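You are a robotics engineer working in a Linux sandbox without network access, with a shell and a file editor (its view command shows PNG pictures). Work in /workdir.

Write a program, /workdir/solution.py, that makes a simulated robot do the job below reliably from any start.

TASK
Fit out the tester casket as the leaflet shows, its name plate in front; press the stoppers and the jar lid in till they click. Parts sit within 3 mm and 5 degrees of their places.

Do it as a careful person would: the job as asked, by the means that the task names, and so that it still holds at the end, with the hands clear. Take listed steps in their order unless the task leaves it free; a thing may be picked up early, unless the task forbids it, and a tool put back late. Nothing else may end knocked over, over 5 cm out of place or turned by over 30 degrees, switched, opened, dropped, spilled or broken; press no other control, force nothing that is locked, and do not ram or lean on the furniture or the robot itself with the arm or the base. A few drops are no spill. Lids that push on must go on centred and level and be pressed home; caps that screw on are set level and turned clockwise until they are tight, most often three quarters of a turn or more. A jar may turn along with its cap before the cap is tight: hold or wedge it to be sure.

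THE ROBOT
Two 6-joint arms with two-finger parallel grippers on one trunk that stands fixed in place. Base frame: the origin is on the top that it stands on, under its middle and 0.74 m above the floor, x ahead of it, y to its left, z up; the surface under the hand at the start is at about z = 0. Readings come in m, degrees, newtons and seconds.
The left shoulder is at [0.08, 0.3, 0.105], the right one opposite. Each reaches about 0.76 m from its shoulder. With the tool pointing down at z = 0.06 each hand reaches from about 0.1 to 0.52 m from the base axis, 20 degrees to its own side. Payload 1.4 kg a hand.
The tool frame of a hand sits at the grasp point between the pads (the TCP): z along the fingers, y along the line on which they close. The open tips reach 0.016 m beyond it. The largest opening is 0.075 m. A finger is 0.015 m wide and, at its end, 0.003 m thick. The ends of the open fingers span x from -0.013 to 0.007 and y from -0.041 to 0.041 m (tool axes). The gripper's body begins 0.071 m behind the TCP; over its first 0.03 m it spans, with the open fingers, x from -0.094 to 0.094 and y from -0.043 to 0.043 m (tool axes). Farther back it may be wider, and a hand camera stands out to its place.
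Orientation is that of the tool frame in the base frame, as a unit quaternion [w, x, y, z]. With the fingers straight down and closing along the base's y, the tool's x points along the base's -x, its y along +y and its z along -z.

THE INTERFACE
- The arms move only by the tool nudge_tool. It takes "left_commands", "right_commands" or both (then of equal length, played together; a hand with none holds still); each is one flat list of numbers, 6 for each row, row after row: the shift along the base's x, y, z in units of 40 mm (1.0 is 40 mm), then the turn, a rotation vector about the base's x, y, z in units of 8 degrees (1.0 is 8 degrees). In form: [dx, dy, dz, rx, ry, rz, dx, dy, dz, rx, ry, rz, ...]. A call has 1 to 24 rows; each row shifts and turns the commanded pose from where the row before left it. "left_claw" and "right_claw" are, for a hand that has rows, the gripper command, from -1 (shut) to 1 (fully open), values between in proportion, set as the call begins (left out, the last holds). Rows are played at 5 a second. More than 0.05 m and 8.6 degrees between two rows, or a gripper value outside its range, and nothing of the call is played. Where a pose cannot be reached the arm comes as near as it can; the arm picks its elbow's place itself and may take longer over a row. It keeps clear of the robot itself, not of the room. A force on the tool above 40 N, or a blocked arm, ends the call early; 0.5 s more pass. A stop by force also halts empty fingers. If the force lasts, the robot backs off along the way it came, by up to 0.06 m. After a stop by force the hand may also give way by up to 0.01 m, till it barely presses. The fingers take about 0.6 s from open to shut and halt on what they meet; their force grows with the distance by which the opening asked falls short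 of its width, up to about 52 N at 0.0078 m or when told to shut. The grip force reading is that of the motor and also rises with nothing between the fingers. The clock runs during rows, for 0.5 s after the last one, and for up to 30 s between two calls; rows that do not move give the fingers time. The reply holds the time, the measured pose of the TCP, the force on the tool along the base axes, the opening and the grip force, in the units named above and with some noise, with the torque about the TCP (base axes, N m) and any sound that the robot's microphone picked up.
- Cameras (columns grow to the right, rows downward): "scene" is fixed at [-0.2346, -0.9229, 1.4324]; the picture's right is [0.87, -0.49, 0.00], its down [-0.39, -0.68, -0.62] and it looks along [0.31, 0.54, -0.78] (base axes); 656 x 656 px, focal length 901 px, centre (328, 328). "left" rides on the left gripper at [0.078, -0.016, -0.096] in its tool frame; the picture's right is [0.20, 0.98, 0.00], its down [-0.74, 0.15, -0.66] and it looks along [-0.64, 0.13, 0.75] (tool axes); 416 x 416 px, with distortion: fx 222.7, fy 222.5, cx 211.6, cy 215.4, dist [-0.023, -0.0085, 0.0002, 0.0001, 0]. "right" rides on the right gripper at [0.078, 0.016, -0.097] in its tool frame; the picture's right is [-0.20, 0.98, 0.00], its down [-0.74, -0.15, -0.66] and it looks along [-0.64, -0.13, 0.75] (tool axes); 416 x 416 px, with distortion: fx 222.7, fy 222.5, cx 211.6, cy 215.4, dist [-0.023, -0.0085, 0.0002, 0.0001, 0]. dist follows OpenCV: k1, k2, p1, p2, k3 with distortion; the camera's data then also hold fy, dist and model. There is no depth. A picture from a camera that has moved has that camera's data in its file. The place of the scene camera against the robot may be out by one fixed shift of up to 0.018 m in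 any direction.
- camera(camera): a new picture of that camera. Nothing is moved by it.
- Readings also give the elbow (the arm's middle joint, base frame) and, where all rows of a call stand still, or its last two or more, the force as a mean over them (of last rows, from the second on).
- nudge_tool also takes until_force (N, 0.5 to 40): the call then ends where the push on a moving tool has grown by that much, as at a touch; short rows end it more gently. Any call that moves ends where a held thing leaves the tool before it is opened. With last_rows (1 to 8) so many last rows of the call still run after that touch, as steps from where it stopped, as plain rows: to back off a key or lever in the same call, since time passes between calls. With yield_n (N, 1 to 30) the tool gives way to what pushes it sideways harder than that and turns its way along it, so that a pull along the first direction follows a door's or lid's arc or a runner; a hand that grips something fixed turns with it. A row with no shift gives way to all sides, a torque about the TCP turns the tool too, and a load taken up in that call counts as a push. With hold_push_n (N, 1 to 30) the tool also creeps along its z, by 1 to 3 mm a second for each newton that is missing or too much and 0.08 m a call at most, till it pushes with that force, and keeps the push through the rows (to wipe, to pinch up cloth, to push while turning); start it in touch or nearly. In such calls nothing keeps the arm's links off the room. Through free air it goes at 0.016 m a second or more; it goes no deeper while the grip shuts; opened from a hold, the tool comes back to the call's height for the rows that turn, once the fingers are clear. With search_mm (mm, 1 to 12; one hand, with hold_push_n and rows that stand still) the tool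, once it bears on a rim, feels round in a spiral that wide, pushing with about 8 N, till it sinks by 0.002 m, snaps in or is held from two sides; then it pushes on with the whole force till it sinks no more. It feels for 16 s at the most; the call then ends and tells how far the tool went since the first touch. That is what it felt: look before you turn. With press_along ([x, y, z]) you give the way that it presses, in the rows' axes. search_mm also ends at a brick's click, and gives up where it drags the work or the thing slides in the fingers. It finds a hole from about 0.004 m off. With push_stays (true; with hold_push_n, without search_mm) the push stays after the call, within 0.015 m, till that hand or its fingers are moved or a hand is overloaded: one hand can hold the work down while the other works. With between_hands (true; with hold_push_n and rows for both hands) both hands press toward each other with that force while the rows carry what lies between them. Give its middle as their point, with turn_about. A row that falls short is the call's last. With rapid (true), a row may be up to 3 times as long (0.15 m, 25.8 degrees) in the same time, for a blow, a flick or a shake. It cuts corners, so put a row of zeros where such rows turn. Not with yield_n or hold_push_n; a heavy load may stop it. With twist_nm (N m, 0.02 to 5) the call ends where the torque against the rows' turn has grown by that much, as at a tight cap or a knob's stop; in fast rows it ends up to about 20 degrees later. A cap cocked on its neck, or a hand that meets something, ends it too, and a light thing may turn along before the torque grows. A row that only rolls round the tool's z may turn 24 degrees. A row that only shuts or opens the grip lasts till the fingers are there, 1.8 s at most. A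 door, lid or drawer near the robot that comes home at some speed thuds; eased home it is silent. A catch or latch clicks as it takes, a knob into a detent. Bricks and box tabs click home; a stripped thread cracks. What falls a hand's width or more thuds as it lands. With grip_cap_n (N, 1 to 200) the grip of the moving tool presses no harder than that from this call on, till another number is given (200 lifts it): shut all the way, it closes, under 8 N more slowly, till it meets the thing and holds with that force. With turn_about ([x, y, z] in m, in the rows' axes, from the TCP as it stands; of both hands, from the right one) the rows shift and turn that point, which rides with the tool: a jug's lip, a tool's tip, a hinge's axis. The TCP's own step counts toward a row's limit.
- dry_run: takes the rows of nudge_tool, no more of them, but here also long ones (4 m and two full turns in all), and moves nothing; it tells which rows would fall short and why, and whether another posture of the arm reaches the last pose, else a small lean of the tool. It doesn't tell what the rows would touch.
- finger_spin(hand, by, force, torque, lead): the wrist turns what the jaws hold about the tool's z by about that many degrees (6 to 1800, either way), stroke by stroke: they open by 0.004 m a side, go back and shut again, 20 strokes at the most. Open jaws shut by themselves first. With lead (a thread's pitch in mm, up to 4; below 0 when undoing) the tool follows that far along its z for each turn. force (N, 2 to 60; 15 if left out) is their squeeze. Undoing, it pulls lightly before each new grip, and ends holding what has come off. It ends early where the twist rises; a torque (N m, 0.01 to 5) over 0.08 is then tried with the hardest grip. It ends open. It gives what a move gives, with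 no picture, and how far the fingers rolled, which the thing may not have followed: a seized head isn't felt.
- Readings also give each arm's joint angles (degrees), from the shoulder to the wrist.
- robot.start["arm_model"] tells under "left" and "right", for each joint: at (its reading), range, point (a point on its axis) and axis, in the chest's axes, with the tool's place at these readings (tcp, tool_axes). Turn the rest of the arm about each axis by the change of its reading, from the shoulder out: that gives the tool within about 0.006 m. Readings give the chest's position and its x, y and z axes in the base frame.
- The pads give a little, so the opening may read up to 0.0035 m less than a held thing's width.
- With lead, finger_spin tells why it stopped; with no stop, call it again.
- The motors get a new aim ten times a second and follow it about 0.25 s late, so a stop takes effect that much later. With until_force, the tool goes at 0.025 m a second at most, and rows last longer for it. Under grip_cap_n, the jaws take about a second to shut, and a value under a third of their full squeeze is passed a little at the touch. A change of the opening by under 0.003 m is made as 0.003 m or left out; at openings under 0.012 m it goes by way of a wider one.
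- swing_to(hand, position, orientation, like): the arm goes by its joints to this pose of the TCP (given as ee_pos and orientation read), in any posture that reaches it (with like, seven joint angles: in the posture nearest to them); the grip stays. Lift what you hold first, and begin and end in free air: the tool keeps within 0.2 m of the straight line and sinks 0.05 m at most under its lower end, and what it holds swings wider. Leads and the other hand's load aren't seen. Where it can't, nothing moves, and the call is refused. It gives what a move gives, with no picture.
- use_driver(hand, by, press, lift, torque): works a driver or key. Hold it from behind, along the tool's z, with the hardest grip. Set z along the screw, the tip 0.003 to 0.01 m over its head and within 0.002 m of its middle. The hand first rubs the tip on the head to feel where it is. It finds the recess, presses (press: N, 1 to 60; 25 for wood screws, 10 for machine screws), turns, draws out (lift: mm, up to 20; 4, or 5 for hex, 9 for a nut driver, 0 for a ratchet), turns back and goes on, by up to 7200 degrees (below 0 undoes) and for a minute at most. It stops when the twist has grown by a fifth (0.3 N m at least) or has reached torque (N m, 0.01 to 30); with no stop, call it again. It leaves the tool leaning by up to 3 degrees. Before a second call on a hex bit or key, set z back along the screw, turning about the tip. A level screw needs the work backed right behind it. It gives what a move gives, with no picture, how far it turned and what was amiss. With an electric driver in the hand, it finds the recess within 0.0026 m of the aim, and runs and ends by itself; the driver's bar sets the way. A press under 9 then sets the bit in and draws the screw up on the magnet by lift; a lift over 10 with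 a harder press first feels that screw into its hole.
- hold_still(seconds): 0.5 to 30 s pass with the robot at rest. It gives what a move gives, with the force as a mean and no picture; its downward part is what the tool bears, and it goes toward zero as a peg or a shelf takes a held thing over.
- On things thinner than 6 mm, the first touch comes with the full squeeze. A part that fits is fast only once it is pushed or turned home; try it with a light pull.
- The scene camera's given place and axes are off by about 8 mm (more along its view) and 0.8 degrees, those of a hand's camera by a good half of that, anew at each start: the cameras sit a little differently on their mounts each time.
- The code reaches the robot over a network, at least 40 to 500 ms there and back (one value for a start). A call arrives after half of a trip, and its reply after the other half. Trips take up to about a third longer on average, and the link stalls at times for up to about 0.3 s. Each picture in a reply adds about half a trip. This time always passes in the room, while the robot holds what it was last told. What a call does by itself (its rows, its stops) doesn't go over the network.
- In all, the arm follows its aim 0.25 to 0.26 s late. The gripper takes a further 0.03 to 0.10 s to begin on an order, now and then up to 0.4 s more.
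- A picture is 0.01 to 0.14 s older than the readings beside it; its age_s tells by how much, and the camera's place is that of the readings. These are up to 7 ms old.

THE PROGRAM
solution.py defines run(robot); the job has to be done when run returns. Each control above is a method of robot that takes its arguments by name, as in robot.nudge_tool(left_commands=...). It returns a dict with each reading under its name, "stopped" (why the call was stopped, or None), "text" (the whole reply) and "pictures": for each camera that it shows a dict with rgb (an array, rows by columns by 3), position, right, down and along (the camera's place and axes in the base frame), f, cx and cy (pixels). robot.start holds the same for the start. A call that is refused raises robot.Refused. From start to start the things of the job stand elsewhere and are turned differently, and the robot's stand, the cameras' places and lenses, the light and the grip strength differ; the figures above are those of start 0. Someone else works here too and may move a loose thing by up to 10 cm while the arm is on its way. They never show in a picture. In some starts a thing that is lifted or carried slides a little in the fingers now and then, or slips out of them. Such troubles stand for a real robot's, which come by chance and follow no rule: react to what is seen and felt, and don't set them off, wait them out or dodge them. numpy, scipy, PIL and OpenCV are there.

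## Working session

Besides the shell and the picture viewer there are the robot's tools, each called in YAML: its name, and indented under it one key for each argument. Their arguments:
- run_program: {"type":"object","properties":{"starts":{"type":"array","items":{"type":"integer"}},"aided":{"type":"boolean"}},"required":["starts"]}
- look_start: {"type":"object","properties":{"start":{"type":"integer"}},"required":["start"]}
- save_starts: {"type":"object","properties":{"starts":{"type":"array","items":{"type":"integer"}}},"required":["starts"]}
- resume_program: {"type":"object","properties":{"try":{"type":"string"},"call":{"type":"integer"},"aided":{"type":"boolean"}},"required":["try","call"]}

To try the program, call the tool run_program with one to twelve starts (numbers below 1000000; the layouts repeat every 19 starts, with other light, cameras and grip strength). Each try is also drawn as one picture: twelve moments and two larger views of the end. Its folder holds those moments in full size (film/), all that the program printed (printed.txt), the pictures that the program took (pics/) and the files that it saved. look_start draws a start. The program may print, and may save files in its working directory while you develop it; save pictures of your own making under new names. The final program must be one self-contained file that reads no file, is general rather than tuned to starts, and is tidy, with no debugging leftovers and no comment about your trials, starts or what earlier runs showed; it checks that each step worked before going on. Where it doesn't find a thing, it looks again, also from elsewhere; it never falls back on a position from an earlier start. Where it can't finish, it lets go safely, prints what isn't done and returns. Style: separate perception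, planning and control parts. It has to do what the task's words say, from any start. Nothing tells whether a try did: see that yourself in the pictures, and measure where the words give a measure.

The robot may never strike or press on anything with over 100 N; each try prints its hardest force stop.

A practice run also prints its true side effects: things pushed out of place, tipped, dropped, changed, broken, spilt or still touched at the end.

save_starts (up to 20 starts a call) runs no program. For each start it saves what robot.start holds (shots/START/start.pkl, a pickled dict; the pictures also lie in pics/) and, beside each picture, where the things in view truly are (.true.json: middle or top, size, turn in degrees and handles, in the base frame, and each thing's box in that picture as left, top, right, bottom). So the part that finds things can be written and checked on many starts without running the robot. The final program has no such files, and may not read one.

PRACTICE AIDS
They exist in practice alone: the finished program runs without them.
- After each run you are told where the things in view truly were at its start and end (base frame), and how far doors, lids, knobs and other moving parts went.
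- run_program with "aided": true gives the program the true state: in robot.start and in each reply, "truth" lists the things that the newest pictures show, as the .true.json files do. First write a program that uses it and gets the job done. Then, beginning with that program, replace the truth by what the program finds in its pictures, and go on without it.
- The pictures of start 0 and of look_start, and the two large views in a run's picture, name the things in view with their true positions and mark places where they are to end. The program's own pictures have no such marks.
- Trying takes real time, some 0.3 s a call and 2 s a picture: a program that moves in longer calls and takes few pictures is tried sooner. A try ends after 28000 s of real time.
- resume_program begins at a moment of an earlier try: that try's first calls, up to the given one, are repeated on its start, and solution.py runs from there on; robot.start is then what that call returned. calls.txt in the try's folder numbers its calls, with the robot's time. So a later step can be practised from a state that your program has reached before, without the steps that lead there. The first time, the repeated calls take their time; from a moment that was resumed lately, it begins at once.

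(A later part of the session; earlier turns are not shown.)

```bash
cd /workdir; cat src/a_base.py src/b_shapes.py
```

```text
"""Fit out the tester casket as its leaflet shows, name plate towards the robot.

The file has four parts:
  geometry    frames, the arm's kinematics and the sizes of the parts
  perception  pictures, edge models, the calibration of the arms, finding the parts
  planning    clearances, grasps, places and paths
  control     moving the arms, and the steps of the job
Lengths are in metres and angles in degrees, but for twists, which hold radians.
"""
import itertools
from dataclasses import dataclass, field

import cv2
import numpy as np
from scipy import ndimage
from scipy.sparse.csgraph import dijkstra
from scipy.spatial.transform import Rotation

# ======================================================================================
# Geometry
# ======================================================================================

MM = 0.001
DEG = np.pi / 180
UP = np.array([0.0, 0.0, 1.0])
SIDES = {"left": 1, "right": -1}


def unit(v):
    return v / (np.linalg.norm(v, axis=-1, keepdims=True) + 1e-12)


def wrap(angle, period=360.0):
    return (angle + period / 2) % period - period / 2


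def heading(v):
    return np.arctan2(v[..., 1], v[..., 0]) / DEG


def shift(*offset):
    """The frame of a pure shift, from three numbers or from an array of vectors."""
    offset = np.asarray(offset[0] if len(offset) == 1 else offset, float)
    frame = np.zeros(offset.shape[:-1] + (4, 4)) + np.eye(4)
    frame[..., :3, 3] = offset
    return frame


def turn(axis, angle):
    """The frame of a turn about 'x', 'y' or 'z'; the angle may be an array."""
    angle = np.asarray(angle, float) * DEG
    i, j = {"x": (1, 2), "y": (2, 0), "z": (0, 1)}[axis]
    frame = np.zeros(angle.shape + (4, 4)) + np.eye(4)
    frame[..., i, i] = frame[..., j, j] = np.cos(angle)
    frame[..., j, i] = np.sin(angle)
    frame[..., i, j] = -np.sin(angle)
    return frame


def on_table(x, y, yaw=0.0, z=0.0):
    return shift(x, y, z) @ turn("z", yaw)


def invert(frame):
    result = np.zeros_like(frame) + np.eye(4)
    result[..., :3, :3] = np.swapaxes(frame[..., :3, :3], -1, -2)
    result[..., :3, 3] = -np.einsum("...ji,...j->...i", frame[..., :3, :3], frame[..., :3, 3])
    return result


def apply(frame, points):
    """Points (n by 3, or one) carried by a frame, or by each of an array of frames."""
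    points = np.asarray(points, float)
    if points.ndim == 1:
        return frame[..., :3, :3] @ points + frame[..., :3, 3]
    return points @ np.swapaxes(frame[..., :3, :3], -1, -2) + frame[..., None, :3, 3]


def from_twist(twist):
    twist = np.asarray(twist, float)
    frame = shift(twist[..., :3])
    frame[..., :3, :3] = Rotation.from_rotvec(twist[..., 3:]).as_matrix()
    return frame


def to_twist(frame):
    return np.concatenate([frame[..., :3, 3], Rotation.from_matrix(frame[..., :3, :3]).as_rotvec()], -1)


def about(point, motion):
    """The motion with its turn centred on the point."""
    return shift(point) @ motion @ shift(-np.asarray(point))


def between(start, end, count):
    """Frames along the straight way from start (left out) to end."""
    step = to_twist(invert(start) @ end)
    return start @ from_twist(np.linspace(0, 1, count + 1)[1:, None] * step)


def tilt_of(frame):
    return np.arccos(np.clip(frame[..., 2, 2], -1, 1)) / DEG


def spread(x, y, z, rx, ry, rz):
    """The covariance of a twist from its standard deviations in mm and degrees."""
    return np.diag(np.array([x * MM, y * MM, z * MM, rx * DEG, ry * DEG, rz * DEG]) ** 2)


def carried(covariance, frame):
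    """The covariance of a twist about this frame, for a twist about the frame that it is given in."""
    adjoint = np.kron(np.eye(2), frame[:3, :3])
    adjoint[:3, 3:] = np.cross(frame[:3, 3], frame[:3, :3].T).T
    return adjoint @ covariance @ adjoint.T


FINGERS_DOWN = turn("y", 180)


class Linkage:
    """Kinematics of one arm. Joints: swing, shoulder, elbow, pitch, side, roll."""

    FOOT, UPPER, FORE, WRIST = 0.02, 0.264, np.hypot(0.245, 0.06), 0.074
    CRANK = np.arctan2(0.06, 0.245) / DEG
    HAND = np.array([0.044, 0.0, 0.1663])
    LOW = np.array([-148.0, -88.0, 2.0, -88.0, -88.0, -118.0])
    HIGH = np.array([148.0, 118.0, 175.0, 88.0, 88.0, 118.0])

    def __init__(self, base):
        self.base = np.asarray(base, float)

    def links(self, q):
        """The frames of the shoulder, the elbow, the wrist and the hand's root."""
        swing, shoulder, elbow, pitch, side, roll = np.moveaxis(np.asarray(q, float), -1, 0)
        upper = shift(self.base) @ turn("z", swing) @ shift(self.FOOT, 0, 0) @ turn("y", shoulder)
        fore = upper @ shift(0, 0, self.UPPER) @ turn("y", elbow - self.CRANK)
        wrist = fore @ shift(0, 0, self.FORE) @ turn("y", pitch + self.CRANK - 180)
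        hand = wrist @ shift(0, 0, -self.WRIST) @ turn("x", side) @ turn("z", roll) @ FINGERS_DOWN
        return upper, fore, wrist, hand

    def forward(self, q):
        return self.links(q)[3] @ shift(self.HAND)

    def inverse(self, tool):
        """Joint angles for tool poses; a pose out of reach gives an elbow beyond its range."""
        root = apply(tool, -self.HAND) - self.base
        swing = heading(root)
        rest = turn("z", -swing) @ tool @ FINGERS_DOWN
        pitch = np.arctan2(rest[..., 0, 2], rest[..., 2, 2])
        side = -np.arcsin(np.clip(rest[..., 1, 2], -1, 1))
        roll = np.arctan2(rest[..., 1, 0], rest[..., 1, 1])
        out = np.hypot(root[..., 0], root[..., 1]) - self.FOOT + self.WRIST * np.sin(pitch)
        up = root[..., 2] + self.WRIST * np.cos(pitch)
        cosine = (out**2 + up**2 - self.UPPER**2 - self.FORE**2) / (2 * self.UPPER * self.FORE)
        bend = np.arccos(np.clip(cosine, -1, 1))
        lean = np.arctan2(out, up) - np.arctan2(self.FORE * np.sin(bend), self.UPPER + self.FORE * np.cos(bend))
        elbow = bend / DEG + self.CRANK
        wrist = 180 + (pitch - lean) / DEG - elbow
        return np.stack([swing, lean / DEG, np.where(cosine < 1, elbow, -90), wrist, side / DEG, roll / DEG], -1)

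    def margin(self, q):
        """Degrees left to the nearest joint end; a nearly straight elbow counts as one."""
        ends = np.minimum(q - self.LOW, self.HIGH - q).min(-1)
        return np.minimum(ends, q[..., 2] - self.CRANK - 12)

    def torques(self, q, force, point):
        """Joint torques from a force on the hand at a point (both in the base frame)."""
        upper, fore, wrist, hand = self.links(q)
        axes = np.stack([upper[..., :3, 1] * 0 + UP, upper[..., :3, 1], fore[..., :3, 1], wrist[..., :3, 1],
                         wrist[..., :3, 0], -hand[..., :3, 2]], -2)
        pivots = np.stack([upper[..., :3, 3] * 0 + self.base] + [f[..., :3, 3] for f in (upper, fore, wrist, hand, hand)], -2)
        return (axes * np.cross(np.asarray(point)[..., None, :] - pivots, force)).sum(-1)

    def weight_torques(self, q):
        upper, fore, wrist, hand = self.links(q)
        torques = self.torques(q, -9.8 * UP, apply(hand, [0.015, 0, 0.04]))
        torques[..., :2] += self.torques(q, -13 * UP, fore[..., :3, 3])[..., :2]
        torques[..., :3] += self.torques(q, -9.8 * UP, wrist[..., :3, 3])[..., :3]
        return torques
# ======================================================================================
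# Geometry: the shapes of the parts and of the hand (sizes in mm)
# ======================================================================================


def stroke(*corners, step=2.5):
    """Edge points (place and direction) along the lines from corner to corner."""
    points = []
    for start, end in zip(np.array(corners[:-1], float), np.array(corners[1:], float)):
        length = np.linalg.norm(end - start)
        trim = min(0.3, 2.0 / length)
        shares = np.linspace(trim, 1 - trim, max(1, int(length / step)))[:, None]
        points.append(np.c_[(start + shares * (end - start)) * MM, np.tile(unit(end - start), (len(shares), 1))])
    return np.vstack(points)


def rectangle(half_x, half_y, z):
    return [(sx * half_x, sy * half_y, z) for sx, sy in ((1, 1), (-1, 1), (-1, -1), (1, -1), (1, 1))]


def box_edges(half_x, half_y, height, step=2.5):
    foot, top = rectangle(half_x, half_y, 0), rectangle(half_x, half_y, height)
    return np.vstack([stroke(*corners, step=step) for corners in [foot, top, *zip(foot[:4], top)]])


def block(half_x, half_y, bottom, top, x=0.0, y=0.0, rounding=0.0):
    return np.array([x, y, (bottom + top) / 2, half_x, half_y, (top - bottom) / 2, rounding]) * MM


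def drum(radius, bottom, top):
    return block(radius, radius, bottom, top, rounding=radius)


def crossed(blocks, eye, points, margin):
    """Whether the sight lines from the eye to the points pass through any of the blocks."""
    rays = 1 / (points - eye + 1e-9)[:, None]
    middle, half = (blocks[:, :3] - eye) * rays, np.abs((blocks[:, 3:6] + margin) * rays)
    enter, leave = (middle - half).max(-1), (middle + half).min(-1)
    return ((enter < leave) & (enter < 1) & (leave > 0)).any(1)


class Shape:
    """A solid that stands on z = 0: blocks that cover it, and the edges that a picture shows of it.

    A turned part has a profile of (radius, z), from the bottom up and over the top inwards;
    creases are the corners of the profile that show as rings even where they are no outline.
    """

    def __init__(self, blocks, lines=np.zeros((0, 6)), profile=(), creases=()):
        self.blocks, self.lines = np.array(blocks), lines
        self.profile, self.creases = np.array(profile, float) * MM, creases
        signs = np.array(list(itertools.product((-1, 1), repeat=3)))
        self.corners = (self.blocks[:, None, :3] + self.blocks[:, None, 3:6] * signs).reshape(-1, 3)
        self.middle = (self.corners.min(0) + self.corners.max(0)) / 2
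        self.radius = np.linalg.norm(self.corners - self.middle, axis=1).max()
        grid = np.array(list(itertools.product(np.linspace(-1, 1, 5), (-1, 0, 1), (-1, 1))))
        skin = (self.blocks[:, None, :3] + self.blocks[:, None, 3:6] * grid).reshape(-1, 3)
        self.skin = skin[self.distance(skin) < 1.5 * MM]

    def distance(self, points):
        """How far points (in the shape's frame) are outside it."""
        beyond = np.abs(points[..., None, :] - self.blocks[:, :3]) - self.blocks[:, 3:6]
        x, y, z = beyond[..., 0] + self.blocks[:, 6], beyond[..., 1] + self.blocks[:, 6], beyond[..., 2]
        flat = np.hypot(np.maximum(x, 0), np.maximum(y, 0)) + np.minimum(np.maximum(x, y), 0) - self.blocks[:, 6]
        return (np.hypot(np.maximum(flat, 0), np.maximum(z, 0)) + np.minimum(np.maximum(flat, z), 0)).min(-1)

    def edges(self, eye):
        """The edge points that can be seen from the eye (in the shape's frame)."""
        edges = np.vstack([self.lines, *self._outline(eye)])
        square = self.blocks[self.blocks[:, 6] < self.blocks[:, 3] / 2]
        hidden = crossed(square, eye, edges[:, :3], -0.9 * MM)
        if len(self.profile):
            steps = np.array([1.5, 3, 5, 8, 12, 17, 24, 34])[:, None, None] * MM
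            probes = edges[:, :3] + steps * unit(eye - edges[:, :3])
            outer = self.profile[:self.profile[:, 1].argmax() + 1]
            radii = np.interp(probes[..., 2], outer[:, 1], outer[:, 0], left=0, right=0)
            hidden |= (np.hypot(probes[..., 0], probes[..., 1]) < radii - 0.25 * MM).any(0)
        return edges[~hidden]

    def _outline(self, eye):
        away, towards = np.hypot(eye[0], eye[1]) + 1e-9, np.arctan2(eye[1], eye[0])

        def facing(index, angles):
            (r0, z0), (r1, z1) = self.profile[index:index + 2]
            return (z1 - z0) * (away * np.cos(angles - towards) - r0) - (r1 - r0) * (eye[2] - z0) > 0

        for index, ((r0, z0), (r1, z1)) in enumerate(zip(self.profile[:-1], self.profile[1:])):
            cosine = (r0 + (r1 - r0) * (eye[2] - z0) / (z1 - z0)) / away if z1 > z0 else 2
            for angle in towards + np.arccos(cosine) * np.array([1, -1]) if abs(cosine) < 1 else ():
                outward = np.array([np.cos(angle), np.sin(angle), 0])
                yield stroke((r0 * outward + z0 * UP) / MM, (r1 * outward + z1 * UP) / MM, step=1.5)
            if index:
                angles = np.linspace(0, 2 * np.pi, int(r0 / (0.25 * MM)), endpoint=False)
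                below, above = facing(index - 1, angles), facing(index, angles)
                angles = angles[below | above if index in self.creases else below != above]
                cos, sin = np.cos(angles), np.sin(angles)
                yield np.c_[r0 * cos, r0 * sin, z0 + 0 * cos, -sin, cos, 0 * cos]


def panel(half_length):
    return Shape([block(half_length, 2, 0, 30)], box_edges(half_length, 2, 30))


CASKET = Shape([block(93, 51, 0, 11)] + [block(93, 5.5, 0, 41, y=y) for y in (-45.5, 45.5)]
               + [block(5.5, 51, 0, 41, x=x) for x in (-87.5, 87.5)],
               np.vstack([box_edges(93, 51, 41, step=3.5), stroke(*rectangle(82, 40, 41), step=3.5)]))
LONG_DIVIDER, SHORT_DIVIDER = panel(85.5), panel(43.5)
DECANTER = Shape([block(17.5, 17.5, 0, 46, rounding=2), drum(11.5, 46, 49), drum(9.5, 49, 63)],
                 box_edges(16.8, 16.8, 45.5, step=2),
                 [(11.7, 46), (9, 49), (9, 60), (9.6, 61), (9.6, 63), (5.8, 63), (5.5, 58)], creases=(5,))
JAR = Shape([drum(17.5, 0, 56)], profile=[(0, 0), (17.7, 0), (17.7, 55), (15.8, 55), (15.8, 45)], creases=(3,))
FUNNEL = Shape([drum(17.5, 0, 8), drum(14, 8, 16), drum(9, 16, 26), drum(4, 26, 56)],
               profile=[(0, 0), (17.7, 0), (17.7, 3), (4, 27.5), (2.7, 55.7), (0, 55.7)], creases=(4,))
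LID = Shape([drum(17.5, 0, 13), drum(6, 13, 27)],
            profile=[(0, 8), (17.6, 8), (17.6, 9), (6, 13), (6, 24.2), (4, 26.2), (0, 26.7)])
STOPPER = Shape([drum(5.5, 0, 11.5), drum(9, 11.5, 26), drum(7, 26, 32), drum(3, 32, 38.5)],
                profile=[(0, 0), (3.9, 0), (5.3, 2), (5.3, 11.4), (8.4, 11.4), (8.4, 25), (6.5, 29.5), (2.3, 34.5),
                         (0.5, 38.5)], creases=(3,))

DIVIDER_RACK = Shape([block(104, 60, 0, 18)], box_edges(104, 60, 18, step=5))
STOPPER_RACK = Shape([block(126, 19, 0, 20)], box_edges(126, 19, 20, step=5))
ARM_FOOT = Shape([block(38, 102, 0, 6), drum(42, 0, 150)])
CAMERA_POLE = Shape([drum(58, 0, 40), drum(45, 40, 120), block(70, 35, 120, 900, x=-45)])

# Cuts through a finger: z, the x of its heel, and the y of its inner and outer face less half the opening.
FINGER_CUTS = np.array([(15.5, -3.5, -0.15, 2.4), (-14, -29.8, 0.6, 7.6), (-29, -46, 1.4, 13.9), (-42, -68, 2.2, 19.4),
                        (-51, -98, 2.8, 24.5), (-68, -98, 3.5, 25)])
FINGER_FRONT = 6.4
FINGER_CORNERS = np.array([[(x, y, z) for x in (heel, FINGER_FRONT) for y in (inner, outer)]
                           for z, heel, inner, outer in FINGER_CUTS])
FINGER_EDGES = np.vstack([stroke(*FINGER_CORNERS[:2, 0], step=2), stroke(*FINGER_CORNERS[:4, 3], step=2)])
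FINGER_SKIN = np.vstack([FINGER_CORNERS[0] * MM] + [
    stroke(*(share * FINGER_CORNERS[:, face] + (1 - share) * FINGER_CORNERS[:, face + 2]), step=step)[:, :3]
    for face in (0, 1) for share, step in ((0, 7), (0.35, 12), (0.7, 12), (1, 7))])
HAND_BODY = Shape([block(54, 62, -100, -66, x=-44)])
HAND_BALLS = np.array([(x, y, -84, 19) for x in (-80, -44, -8) for y in (-40, 0, 40)]
                      + [(-44, 0, -115, 32), (-44, 0, -145, 32), (-44, 0, -175, 40), (10, 0, -120, 12),
                         (35, 0, -116, 16), (60, 0, -112, 20)]) * MM


def both_fingers(points, opening):
    """Points (or edge points) of one finger, laid out for both in the tool's frame."""
    points = points + np.eye(points.shape[-1])[1] * opening / 2
    return np.concatenate([points, points * np.tile([1, -1, 1], points.shape[-1] // 3)])
```

```bash
cd /workdir; cat src/c_vision.py src/d_calib.py src/e_bench.py
```

```text
# ======================================================================================
# Perception: pictures and edge fitting
# ======================================================================================


class View:
    """One picture with its lens and the camera's pose as far as it is known."""

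    DIRECTIONS = 12

    def __init__(self, picture):
        self.rgb = np.asarray(picture["rgb"])
        self.focal = np.array([picture["f"], picture.get("fy", picture["f"])], float)
        self.centre = np.array([picture["cx"], picture["cy"]]) - 0.5
        self.distortion = np.array(picture.get("dist", np.zeros(5)), float)
        self.pose = shift(picture["position"])
        axes = np.c_[picture["right"], picture["down"], picture["along"]]
        self.pose[:3, :3] = Rotation.from_matrix(axes).as_matrix()
        self.smooth = cv2.GaussianBlur(self.rgb.astype(np.float32), (0, 0), 0.55)
        self.dim = 0.15 * float(np.median(self.smooth)) + 5
        self.clear = np.zeros(self.rgb.shape[:2], bool)
        self.clear[3:-3, 3:-3] = True
        self._distances = None

    @property
    def eye(self):
        return self.pose[:3, 3]

    def project(self, points):
        local = (points - self.eye) @ self.pose[:3, :3]
        depth = np.maximum(local[..., 2], 1e-3)
        x, y = local[..., 0] / depth, local[..., 1] / depth
        k1, k2, p1, p2 = self.distortion[:4]
        r2 = np.minimum(x * x + y * y, 2.5)
        gain = 1 + r2 * (k1 + k2 * r2)
        flat = np.stack([x * gain + 2 * p1 * x * y + p2 * (r2 + 2 * x * x),
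                         y * gain + 2 * p2 * x * y + p1 * (r2 + 2 * y * y)], -1)
        return flat * self.focal + self.centre

    def rays(self, pixels):
        lens = np.array([[self.focal[0], 0, self.centre[0]], [0, self.focal[1], self.centre[1]], [0, 0, 1]])
        flat = cv2.undistortPoints(np.array(pixels, float).reshape(-1, 1, 2), lens, self.distortion)[:, 0]
        return np.c_[flat, np.ones(len(flat))] @ self.pose[:3, :3].T

    def at_height(self, pixels, z):
        rays = self.rays(pixels)
        return self.eye + rays * (z - self.eye[2]) / np.minimum(rays[:, 2:], -1e-3)

    def lookup(self, image, pixels):
        """The image's values at the nearest pixels."""
        index = np.clip(np.rint(pixels), 0, len(self.clear) - 1).astype(int)
        return image[index[..., 1], index[..., 0]]

    def colours(self, pixels):
        grid = pixels.astype(np.float32).reshape(len(pixels), -1, 2)
        values = cv2.remap(self.smooth, grid, None, cv2.INTER_CUBIC, borderMode=cv2.BORDER_REPLICATE)
        return np.maximum(values, 0).reshape(pixels.shape[:-1] + (3,))

    def cover(self, points, margin):
        """Mark the outline of a convex body as hiding what is behind it."""
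        pixels = np.clip(self.project(points), -3000, 3000)
        hull = cv2.convexHull(np.rint(pixels).astype(np.int32))
        mask = np.zeros(self.clear.shape, np.uint8)
        cv2.fillPoly(mask, [hull], 1)
        cv2.polylines(mask, [hull], True, 1, 2 * margin + 1)
        self.clear &= mask == 0

    def cover_hand(self, tool, opening):
        for piece in both_fingers(np.concatenate([FINGER_CORNERS[:-1], FINGER_CORNERS[1:]], 1) * MM, opening):
            self.cover(apply(tool, piece), 2)
        self.cover(apply(tool, HAND_BODY.corners), 4)
        self.clear[345:] = False

    def edge_distances(self):
        """For each direction, the distance of every pixel from an edge that runs that way."""
        if self._distances is None:
            image = cv2.GaussianBlur(np.log(self.smooth + self.dim), (0, 0), 0.6)
            gx, gy = cv2.Sobel(image, cv2.CV_32F, 1, 0) / 8, cv2.Sobel(image, cv2.CV_32F, 0, 1) / 8
            even, odd = (gx * gx - gy * gy).mean(2), 2 * (gx * gy).mean(2)
            angle, strength = np.arctan2(odd, even) / 2, np.sqrt(np.hypot(even, odd))
            rows, columns = np.indices(angle.shape, np.float32)
            ridge = strength > 0.03
            for sign in (1, -1):
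                ridge &= strength >= cv2.remap(strength, columns + sign * np.cos(angle),
                                               rows + sign * np.sin(angle), cv2.INTER_LINEAR)
            layers = [ridge & (np.cos(2 * (angle - k * np.pi / self.DIRECTIONS)) > 0.8) for k in range(self.DIRECTIONS)]
            self._distances = np.stack([cv2.distanceTransform((~layer).astype(np.uint8), cv2.DIST_L2, 3)
                                        for layer in layers])
        return self._distances


@dataclass
class Fit:
    """A model laid on a picture."""

    pose: np.ndarray
    information: np.ndarray  # what the picture alone tells about a twist of the pose
    support: float  # the share of the visible edge points that lie on an edge
    count: int  # how many edge points were visible
    surprise: float  # how far the pose is from the expected one, in standard deviations


def edge_pixels(view, edges, poses):
    """Where edge points fall in the picture, and the edges' normals there."""
    pixels = view.project(apply(poses, edges[:, :3]))
    along = unit(view.project(apply(poses, edges[:, :3] + 2e-4 * edges[:, 3:6])) - pixels)
    return pixels, along[..., ::-1] * [-1, 1]


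def rough_scores(view, edges, poses, blur):
    """How well each of many poses puts the edges on like-directed edges of the picture."""
    pixels, normals = edge_pixels(view, edges, poses)
    layer = np.rint(heading(normals) / 180 * view.DIRECTIONS).astype(int) % view.DIRECTIONS
    index = np.clip(np.rint(pixels), 0, len(view.clear) - 1).astype(int)
    near = np.exp(-0.5 * (view.edge_distances()[layer, index[..., 1], index[..., 0]] / blur) ** 2)
    return np.where(view.clear[index[..., 1], index[..., 0]], near, 0.35).mean(-1)


def seek_edges(view, pixels, normals, reach):
    """Offsets along the normals to the likeliest edge, and its contrast."""
    steps = np.arange(-reach - 1, reach + 1.01, 0.5)
    line = pixels[:, None] + steps[:, None] * normals[:, None]
    sideways = (normals[:, ::-1] * [1, -1])[:, None]
    profile = view.colours(np.stack([line - sideways, line, line + sideways], 2)).mean(2)
    change = profile[:, 2:] - profile[:, :-2]
    slope = np.linalg.norm(change, axis=-1)
    contrast = np.linalg.norm(change / (profile[:, 1:-1] + view.dim), axis=-1)[:, 1:-1]
    before, middle, after = slope[:, :-2], slope[:, 1:-1], slope[:, 2:]
    contrast = contrast * ((middle >= before) & (middle > after))
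    offsets = steps[2:-2] + 0.25 * (before - after) / np.minimum(before - 2 * middle + after, -1e-6)
    best = np.arange(len(pixels)), (np.sqrt(contrast) * np.exp(-0.5 * (steps[2:-2] / reach) ** 2)).argmax(1)
    return np.clip(offsets[best], -reach - 1, reach + 1), contrast[best]


def refine(view, model, expected, covariance, start=None, reaches=(3, 2, 1.5, 1.5)):
    """Pull a model onto the picture's edges. model(pose) gives its visible edge points."""
    twist = np.zeros(6) if start is None else start.copy()
    stiffness = np.linalg.inv(covariance)
    nudges = np.vstack([np.zeros(6), 1e-5 * np.eye(6)])
    for reach in reaches:
        pose = expected @ from_twist(twist)
        edges = model(pose)
        edges = edges[view.lookup(view.clear, view.project(apply(pose, edges[:, :3])))]
        if len(edges) < 8:
            return Fit(expected, np.zeros((6, 6)), 0.0, len(edges), 0.0)
        pixels, normals = edge_pixels(view, edges, pose)
        offsets, contrast = seek_edges(view, pixels, normals, reach)
        found = pixels + offsets[:, None] * normals
        trust = np.clip(contrast / 0.08 - 0.4, 0, 1) * min(1.0, 60 / len(edges)) / (reach / 3) ** 2
        for _ in range(3):
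            trial = view.project(apply(expected @ from_twist(twist + nudges), edges[:, :3]))
            misses = ((trial - found) * normals).sum(-1)
            slopes = (misses[1:] - misses[0]).T / 1e-5
            weights = trust / (1 + (misses[0] * 2.5 / reach) ** 2) ** 2
            information = slopes.T @ (slopes * weights[:, None])
            twist -= np.linalg.solve(information + stiffness, slopes.T @ (weights * misses[0]) + stiffness @ twist)
    support = np.mean((np.abs(misses[0]) < 0.8) & (contrast > 0.05))
    return Fit(expected @ from_twist(twist), information, support, len(edges), np.sqrt(twist @ stiffness @ twist))


def locate(view, model, expected, covariance, samples=2400, keep=4):
    """Search all round the expected pose, then refine the best few guesses."""
    edges = model(expected)
    if len(edges) < 8:
        return Fit(expected, np.zeros((6, 6)), 0.0, 0, 0.0)
    edges = edges[np.linspace(0, len(edges) - 1, min(80, len(edges))).astype(int)]
    random, root = np.random.default_rng(0), np.linalg.cholesky(covariance)
    guesses = np.zeros((1, 6))
    for scatter, blur, share in ((1.2, 2.2, 1.0), (0.3, 1.5, 0.5), (0.1, 1.2, 0.25)):
        guesses = np.repeat(guesses, int(samples * share) // len(guesses), 0)
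        guesses = guesses + scatter * random.normal(size=guesses.shape)
        scores = rough_scores(view, edges, expected @ from_twist(guesses @ root.T), blur)
        guesses = guesses[np.argsort(0.003 * (guesses**2).sum(1) - scores)[:30]]
    fits = [refine(view, model, expected, covariance, root @ guess) for guess in guesses[:keep]]
    fits.append(refine(view, model, expected, covariance))
    return max(fits, key=lambda fit: fit.support * min(1.0, fit.count / 30) - 0.004 * fit.surprise**2)
# ======================================================================================
# Perception: where the hands and cameras truly are
# ======================================================================================


@dataclass
class Posture:
    """An arm as its motors tell it: the angles, and on which side of its play each joint is."""

    side: str
    angles: np.ndarray
    play: np.ndarray


class Calibration:
    """Least squares over the errors of both arms and the places of landmarks on the table.

    An arm has 30 numbers: for each joint an offset, a sag under load and a play (degrees), a
    twist for its camera's mount, and a twist of the whole arm about the tool's place at rest,
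    where the readings are nearly right. A landmark has three: x, y and yaw.
    """

    USUAL = np.r_[np.zeros(6), 0, 0.04, 0.06, 0.5, 1.0, 0.5, -0.16, -0.03, -0.01, -0.01, -0.04, -0.05,
                  np.zeros(10), -1.0 * DEG, 0]
    DOUBT = np.r_[0.8, 0.7, 0.8, 3.5, 1.5, 3.5, 1e-3, 0.04, 0.06, 0.3, 0.6, 1.0, 0.05, 0.03, 0.03, 0.03, 0.04, 0.06,
                  [4 * MM] * 3, [0.45 * DEG] * 3, [2 * MM] * 3, 0.3 * DEG, 0.5 * DEG, 0.2 * DEG]
    JITTER = np.array([0.06, 0.05, 0.05, 0.08, 0.08, 0.1])
    BLOCKS = {"left": np.arange(30), "right": np.arange(30, 60)}

    def __init__(self, linkages, mounts, rests):
        self.linkages, self.mounts, self.rests = linkages, mounts, rests
        self.prior, self.doubt = np.tile(self.USUAL, 2), np.tile(self.DOUBT, 2)
        self.values, self.covariance = self.prior.copy(), np.diag(self.doubt**2)
        self.sightings = []

    def _errors(self, posture, numbers):
        """True joint angles less the read ones."""
        load = self.linkages[posture.side].weight_torques(posture.angles)
        return numbers[..., :6] + numbers[..., 6:12] * load + numbers[..., 12:18] * posture.play

    def _footing(self, side, numbers):
        linkage, rest = self.linkages[side], self.rests[side]
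        bent = linkage.forward(rest + self._errors(Posture(side, rest, 0), numbers))
        return shift(linkage.forward(rest)[:3, 3]) @ from_twist(numbers[..., 24:30]) @ shift(-bent[..., :3, 3])

    def tool(self, posture, numbers=None):
        """The true pose of the tool."""
        numbers = self.values[self.BLOCKS[posture.side]] if numbers is None else numbers
        bent = self.linkages[posture.side].forward(posture.angles + self._errors(posture, numbers))
        return self._footing(posture.side, numbers) @ bent

    def angles(self, side, tool, play=0):
        """The joint readings at which the tool truly has this pose."""
        numbers = self.values[self.BLOCKS[side]]
        true = self.linkages[side].inverse(invert(self._footing(side, numbers)) @ tool)
        return true - self._errors(Posture(side, true - numbers[:6], play), numbers)

    def mount(self, side, numbers=None):
        numbers = self.values[self.BLOCKS[side]] if numbers is None else numbers
        return self.mounts[side] @ from_twist(numbers[..., 18:24])

    def add_landmark(self, pose):
        """A new landmark near the pose; gives the indices of its numbers."""
        first = len(self.values)
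        place, doubt = [pose[0, 3], pose[1, 3], heading(pose[:3, 0])], np.array([0.03, 0.03, 10.0])
        self.prior, self.doubt = np.r_[self.prior, place], np.r_[self.doubt, doubt]
        self.values = np.r_[self.values, place]
        self.covariance = np.pad(self.covariance, (0, 3))
        self.covariance[first:, first:] = np.diag(doubt**2)
        return np.arange(first, first + 3)

    def place(self, landmark):
        return on_table(*self.values[landmark])

    def _predict(self, posture, landmark):
        """A landmark (or, with None, the tool) as seen from the hand's camera, with its slopes."""
        indices = self.BLOCKS[posture.side] if landmark is None else np.r_[self.BLOCKS[posture.side], landmark]
        numbers = self.values[indices] + np.vstack([np.zeros(len(indices)), 1e-5 * np.eye(len(indices))])
        seen = invert(self.mount(posture.side, numbers))
        if landmark is not None:
            places = shift(np.c_[numbers[:, 30:32], np.zeros(len(numbers))]) @ turn("z", numbers[:, 32])
            seen = seen @ invert(self.tool(posture, numbers)) @ places
        slopes = to_twist(invert(seen[0]) @ seen[1:]).T / 1e-5
        noise = (slopes[:, :6] * self.JITTER**2) @ slopes[:, :6].T + spread(0.15, 0.15, 0.15, 0.03, 0.03, 0.03)
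        return seen[0], indices, slopes, noise

    def uncertainty(self, posture, landmark):
        """The covariance of a landmark's twist against the hand's camera."""
        _, indices, slopes, noise = self._predict(posture, landmark)
        return slopes @ self.covariance[np.ix_(indices, indices)] @ slopes.T + noise

    def _terms(self, posture, landmark, seen, information):
        predicted, indices, slopes, noise = self._predict(posture, landmark)
        weight = information @ np.linalg.inv(np.eye(6) + noise @ information)
        wanted = slopes @ (self.values - self.prior)[indices] + to_twist(invert(predicted) @ seen)
        return indices, slopes.T @ weight @ slopes, slopes.T @ weight @ wanted

    def observe(self, posture, landmark, seen, information):
        """Take in one sighting, given in the camera's frame."""
        sighting = (posture, landmark, seen, information)
        self.sightings.append((sighting, self._terms(*sighting)))
        self._solve()

    def polish(self):
        """Go over all sightings again with what is known by now."""
        for _ in range(2):
            self.sightings = [(sighting, self._terms(*sighting)) for sighting, _ in self.sightings]
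            self._solve()

    def _solve(self):
        information, pull = np.diag(self.doubt**-2.0), np.zeros(len(self.values))
        for _, (indices, matrix, vector) in self.sightings:
            information[np.ix_(indices, indices)] += matrix
            pull[indices] += vector
        scale = np.outer(self.doubt, self.doubt)
        self.covariance = np.linalg.inv(information * scale) * scale
        self.values = self.prior + self.covariance @ pull
# ======================================================================================
# Perception: the things on the table
# ======================================================================================

UPRIGHT = np.eye(4)
LYING_STOPPER = shift(0, 0, 9 * MM) @ turn("y", -90) @ shift(0, 0, -18 * MM)


def flattened(frame):
    return on_table(frame[0, 3], frame[1, 3], heading(frame[:3, 0]))


@dataclass(eq=False)
class Thing:
    """Something on the table. Its stance is its pose against its spot on the table's plane."""

    name: str
    shape: Shape
    pose: np.ndarray
    stance: np.ndarray = field(default_factory=lambda: UPRIGHT)
    fitted: bool = False

    @property
    def spot(self):
        return flattened(self.pose @ invert(self.stance))

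    @property
    def middle(self):
        return apply(self.pose, self.shape.middle)


def model_of(view, shape, others=()):
    """A function from the shape's pose to its edge points that nothing hides in the view."""

    def model(pose):
        edges = shape.edges(apply(invert(pose), view.eye))
        for other in others:
            local = invert(other.pose)
            if len(edges) and len(other.shape.blocks):
                edges = edges[~crossed(other.shape.blocks, apply(local, view.eye), apply(local @ pose, edges[:, :3]), -0.5 * MM)]
        return edges

    return model


def in_front(view, point, radius, things):
    """The things that may stand between the camera and a ball."""
    way = point - view.eye
    result = []
    for thing in things:
        share = np.clip((thing.middle - view.eye) @ way / (way @ way), 0, 1)
        if np.linalg.norm(thing.middle - view.eye - share * way) < thing.shape.radius + radius:
            result.append(thing)
    return result


def measure(view, thing, others, slack=3.0, twist=3.0):
    """Fit a thing at rest that may be some mm (slack) and degrees (twist) from where it is believed."""
    others = in_front(view, thing.middle, thing.shape.radius, [other for other in others if other is not thing])
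    doubt = carried(spread(slack, slack, 1.0, 0.4, 0.4, twist), invert(thing.stance))
    return locate(view, model_of(view, thing.shape, others), thing.spot @ thing.stance, doubt)


def measure_held(view, thing, pinch, others=(), slack=1.0, twist=1.5):
    """Fit a held thing, which can slide along the pads and turn between them (pinch is the frame there)."""
    others = in_front(view, thing.middle, thing.shape.radius, [other for other in others if other is not thing])
    doubt = carried(spread(slack, 0.5, slack, 0.6 * twist, twist, twist), invert(thing.pose) @ pinch)
    return locate(view, model_of(view, thing.shape, others), thing.pose, doubt)
```

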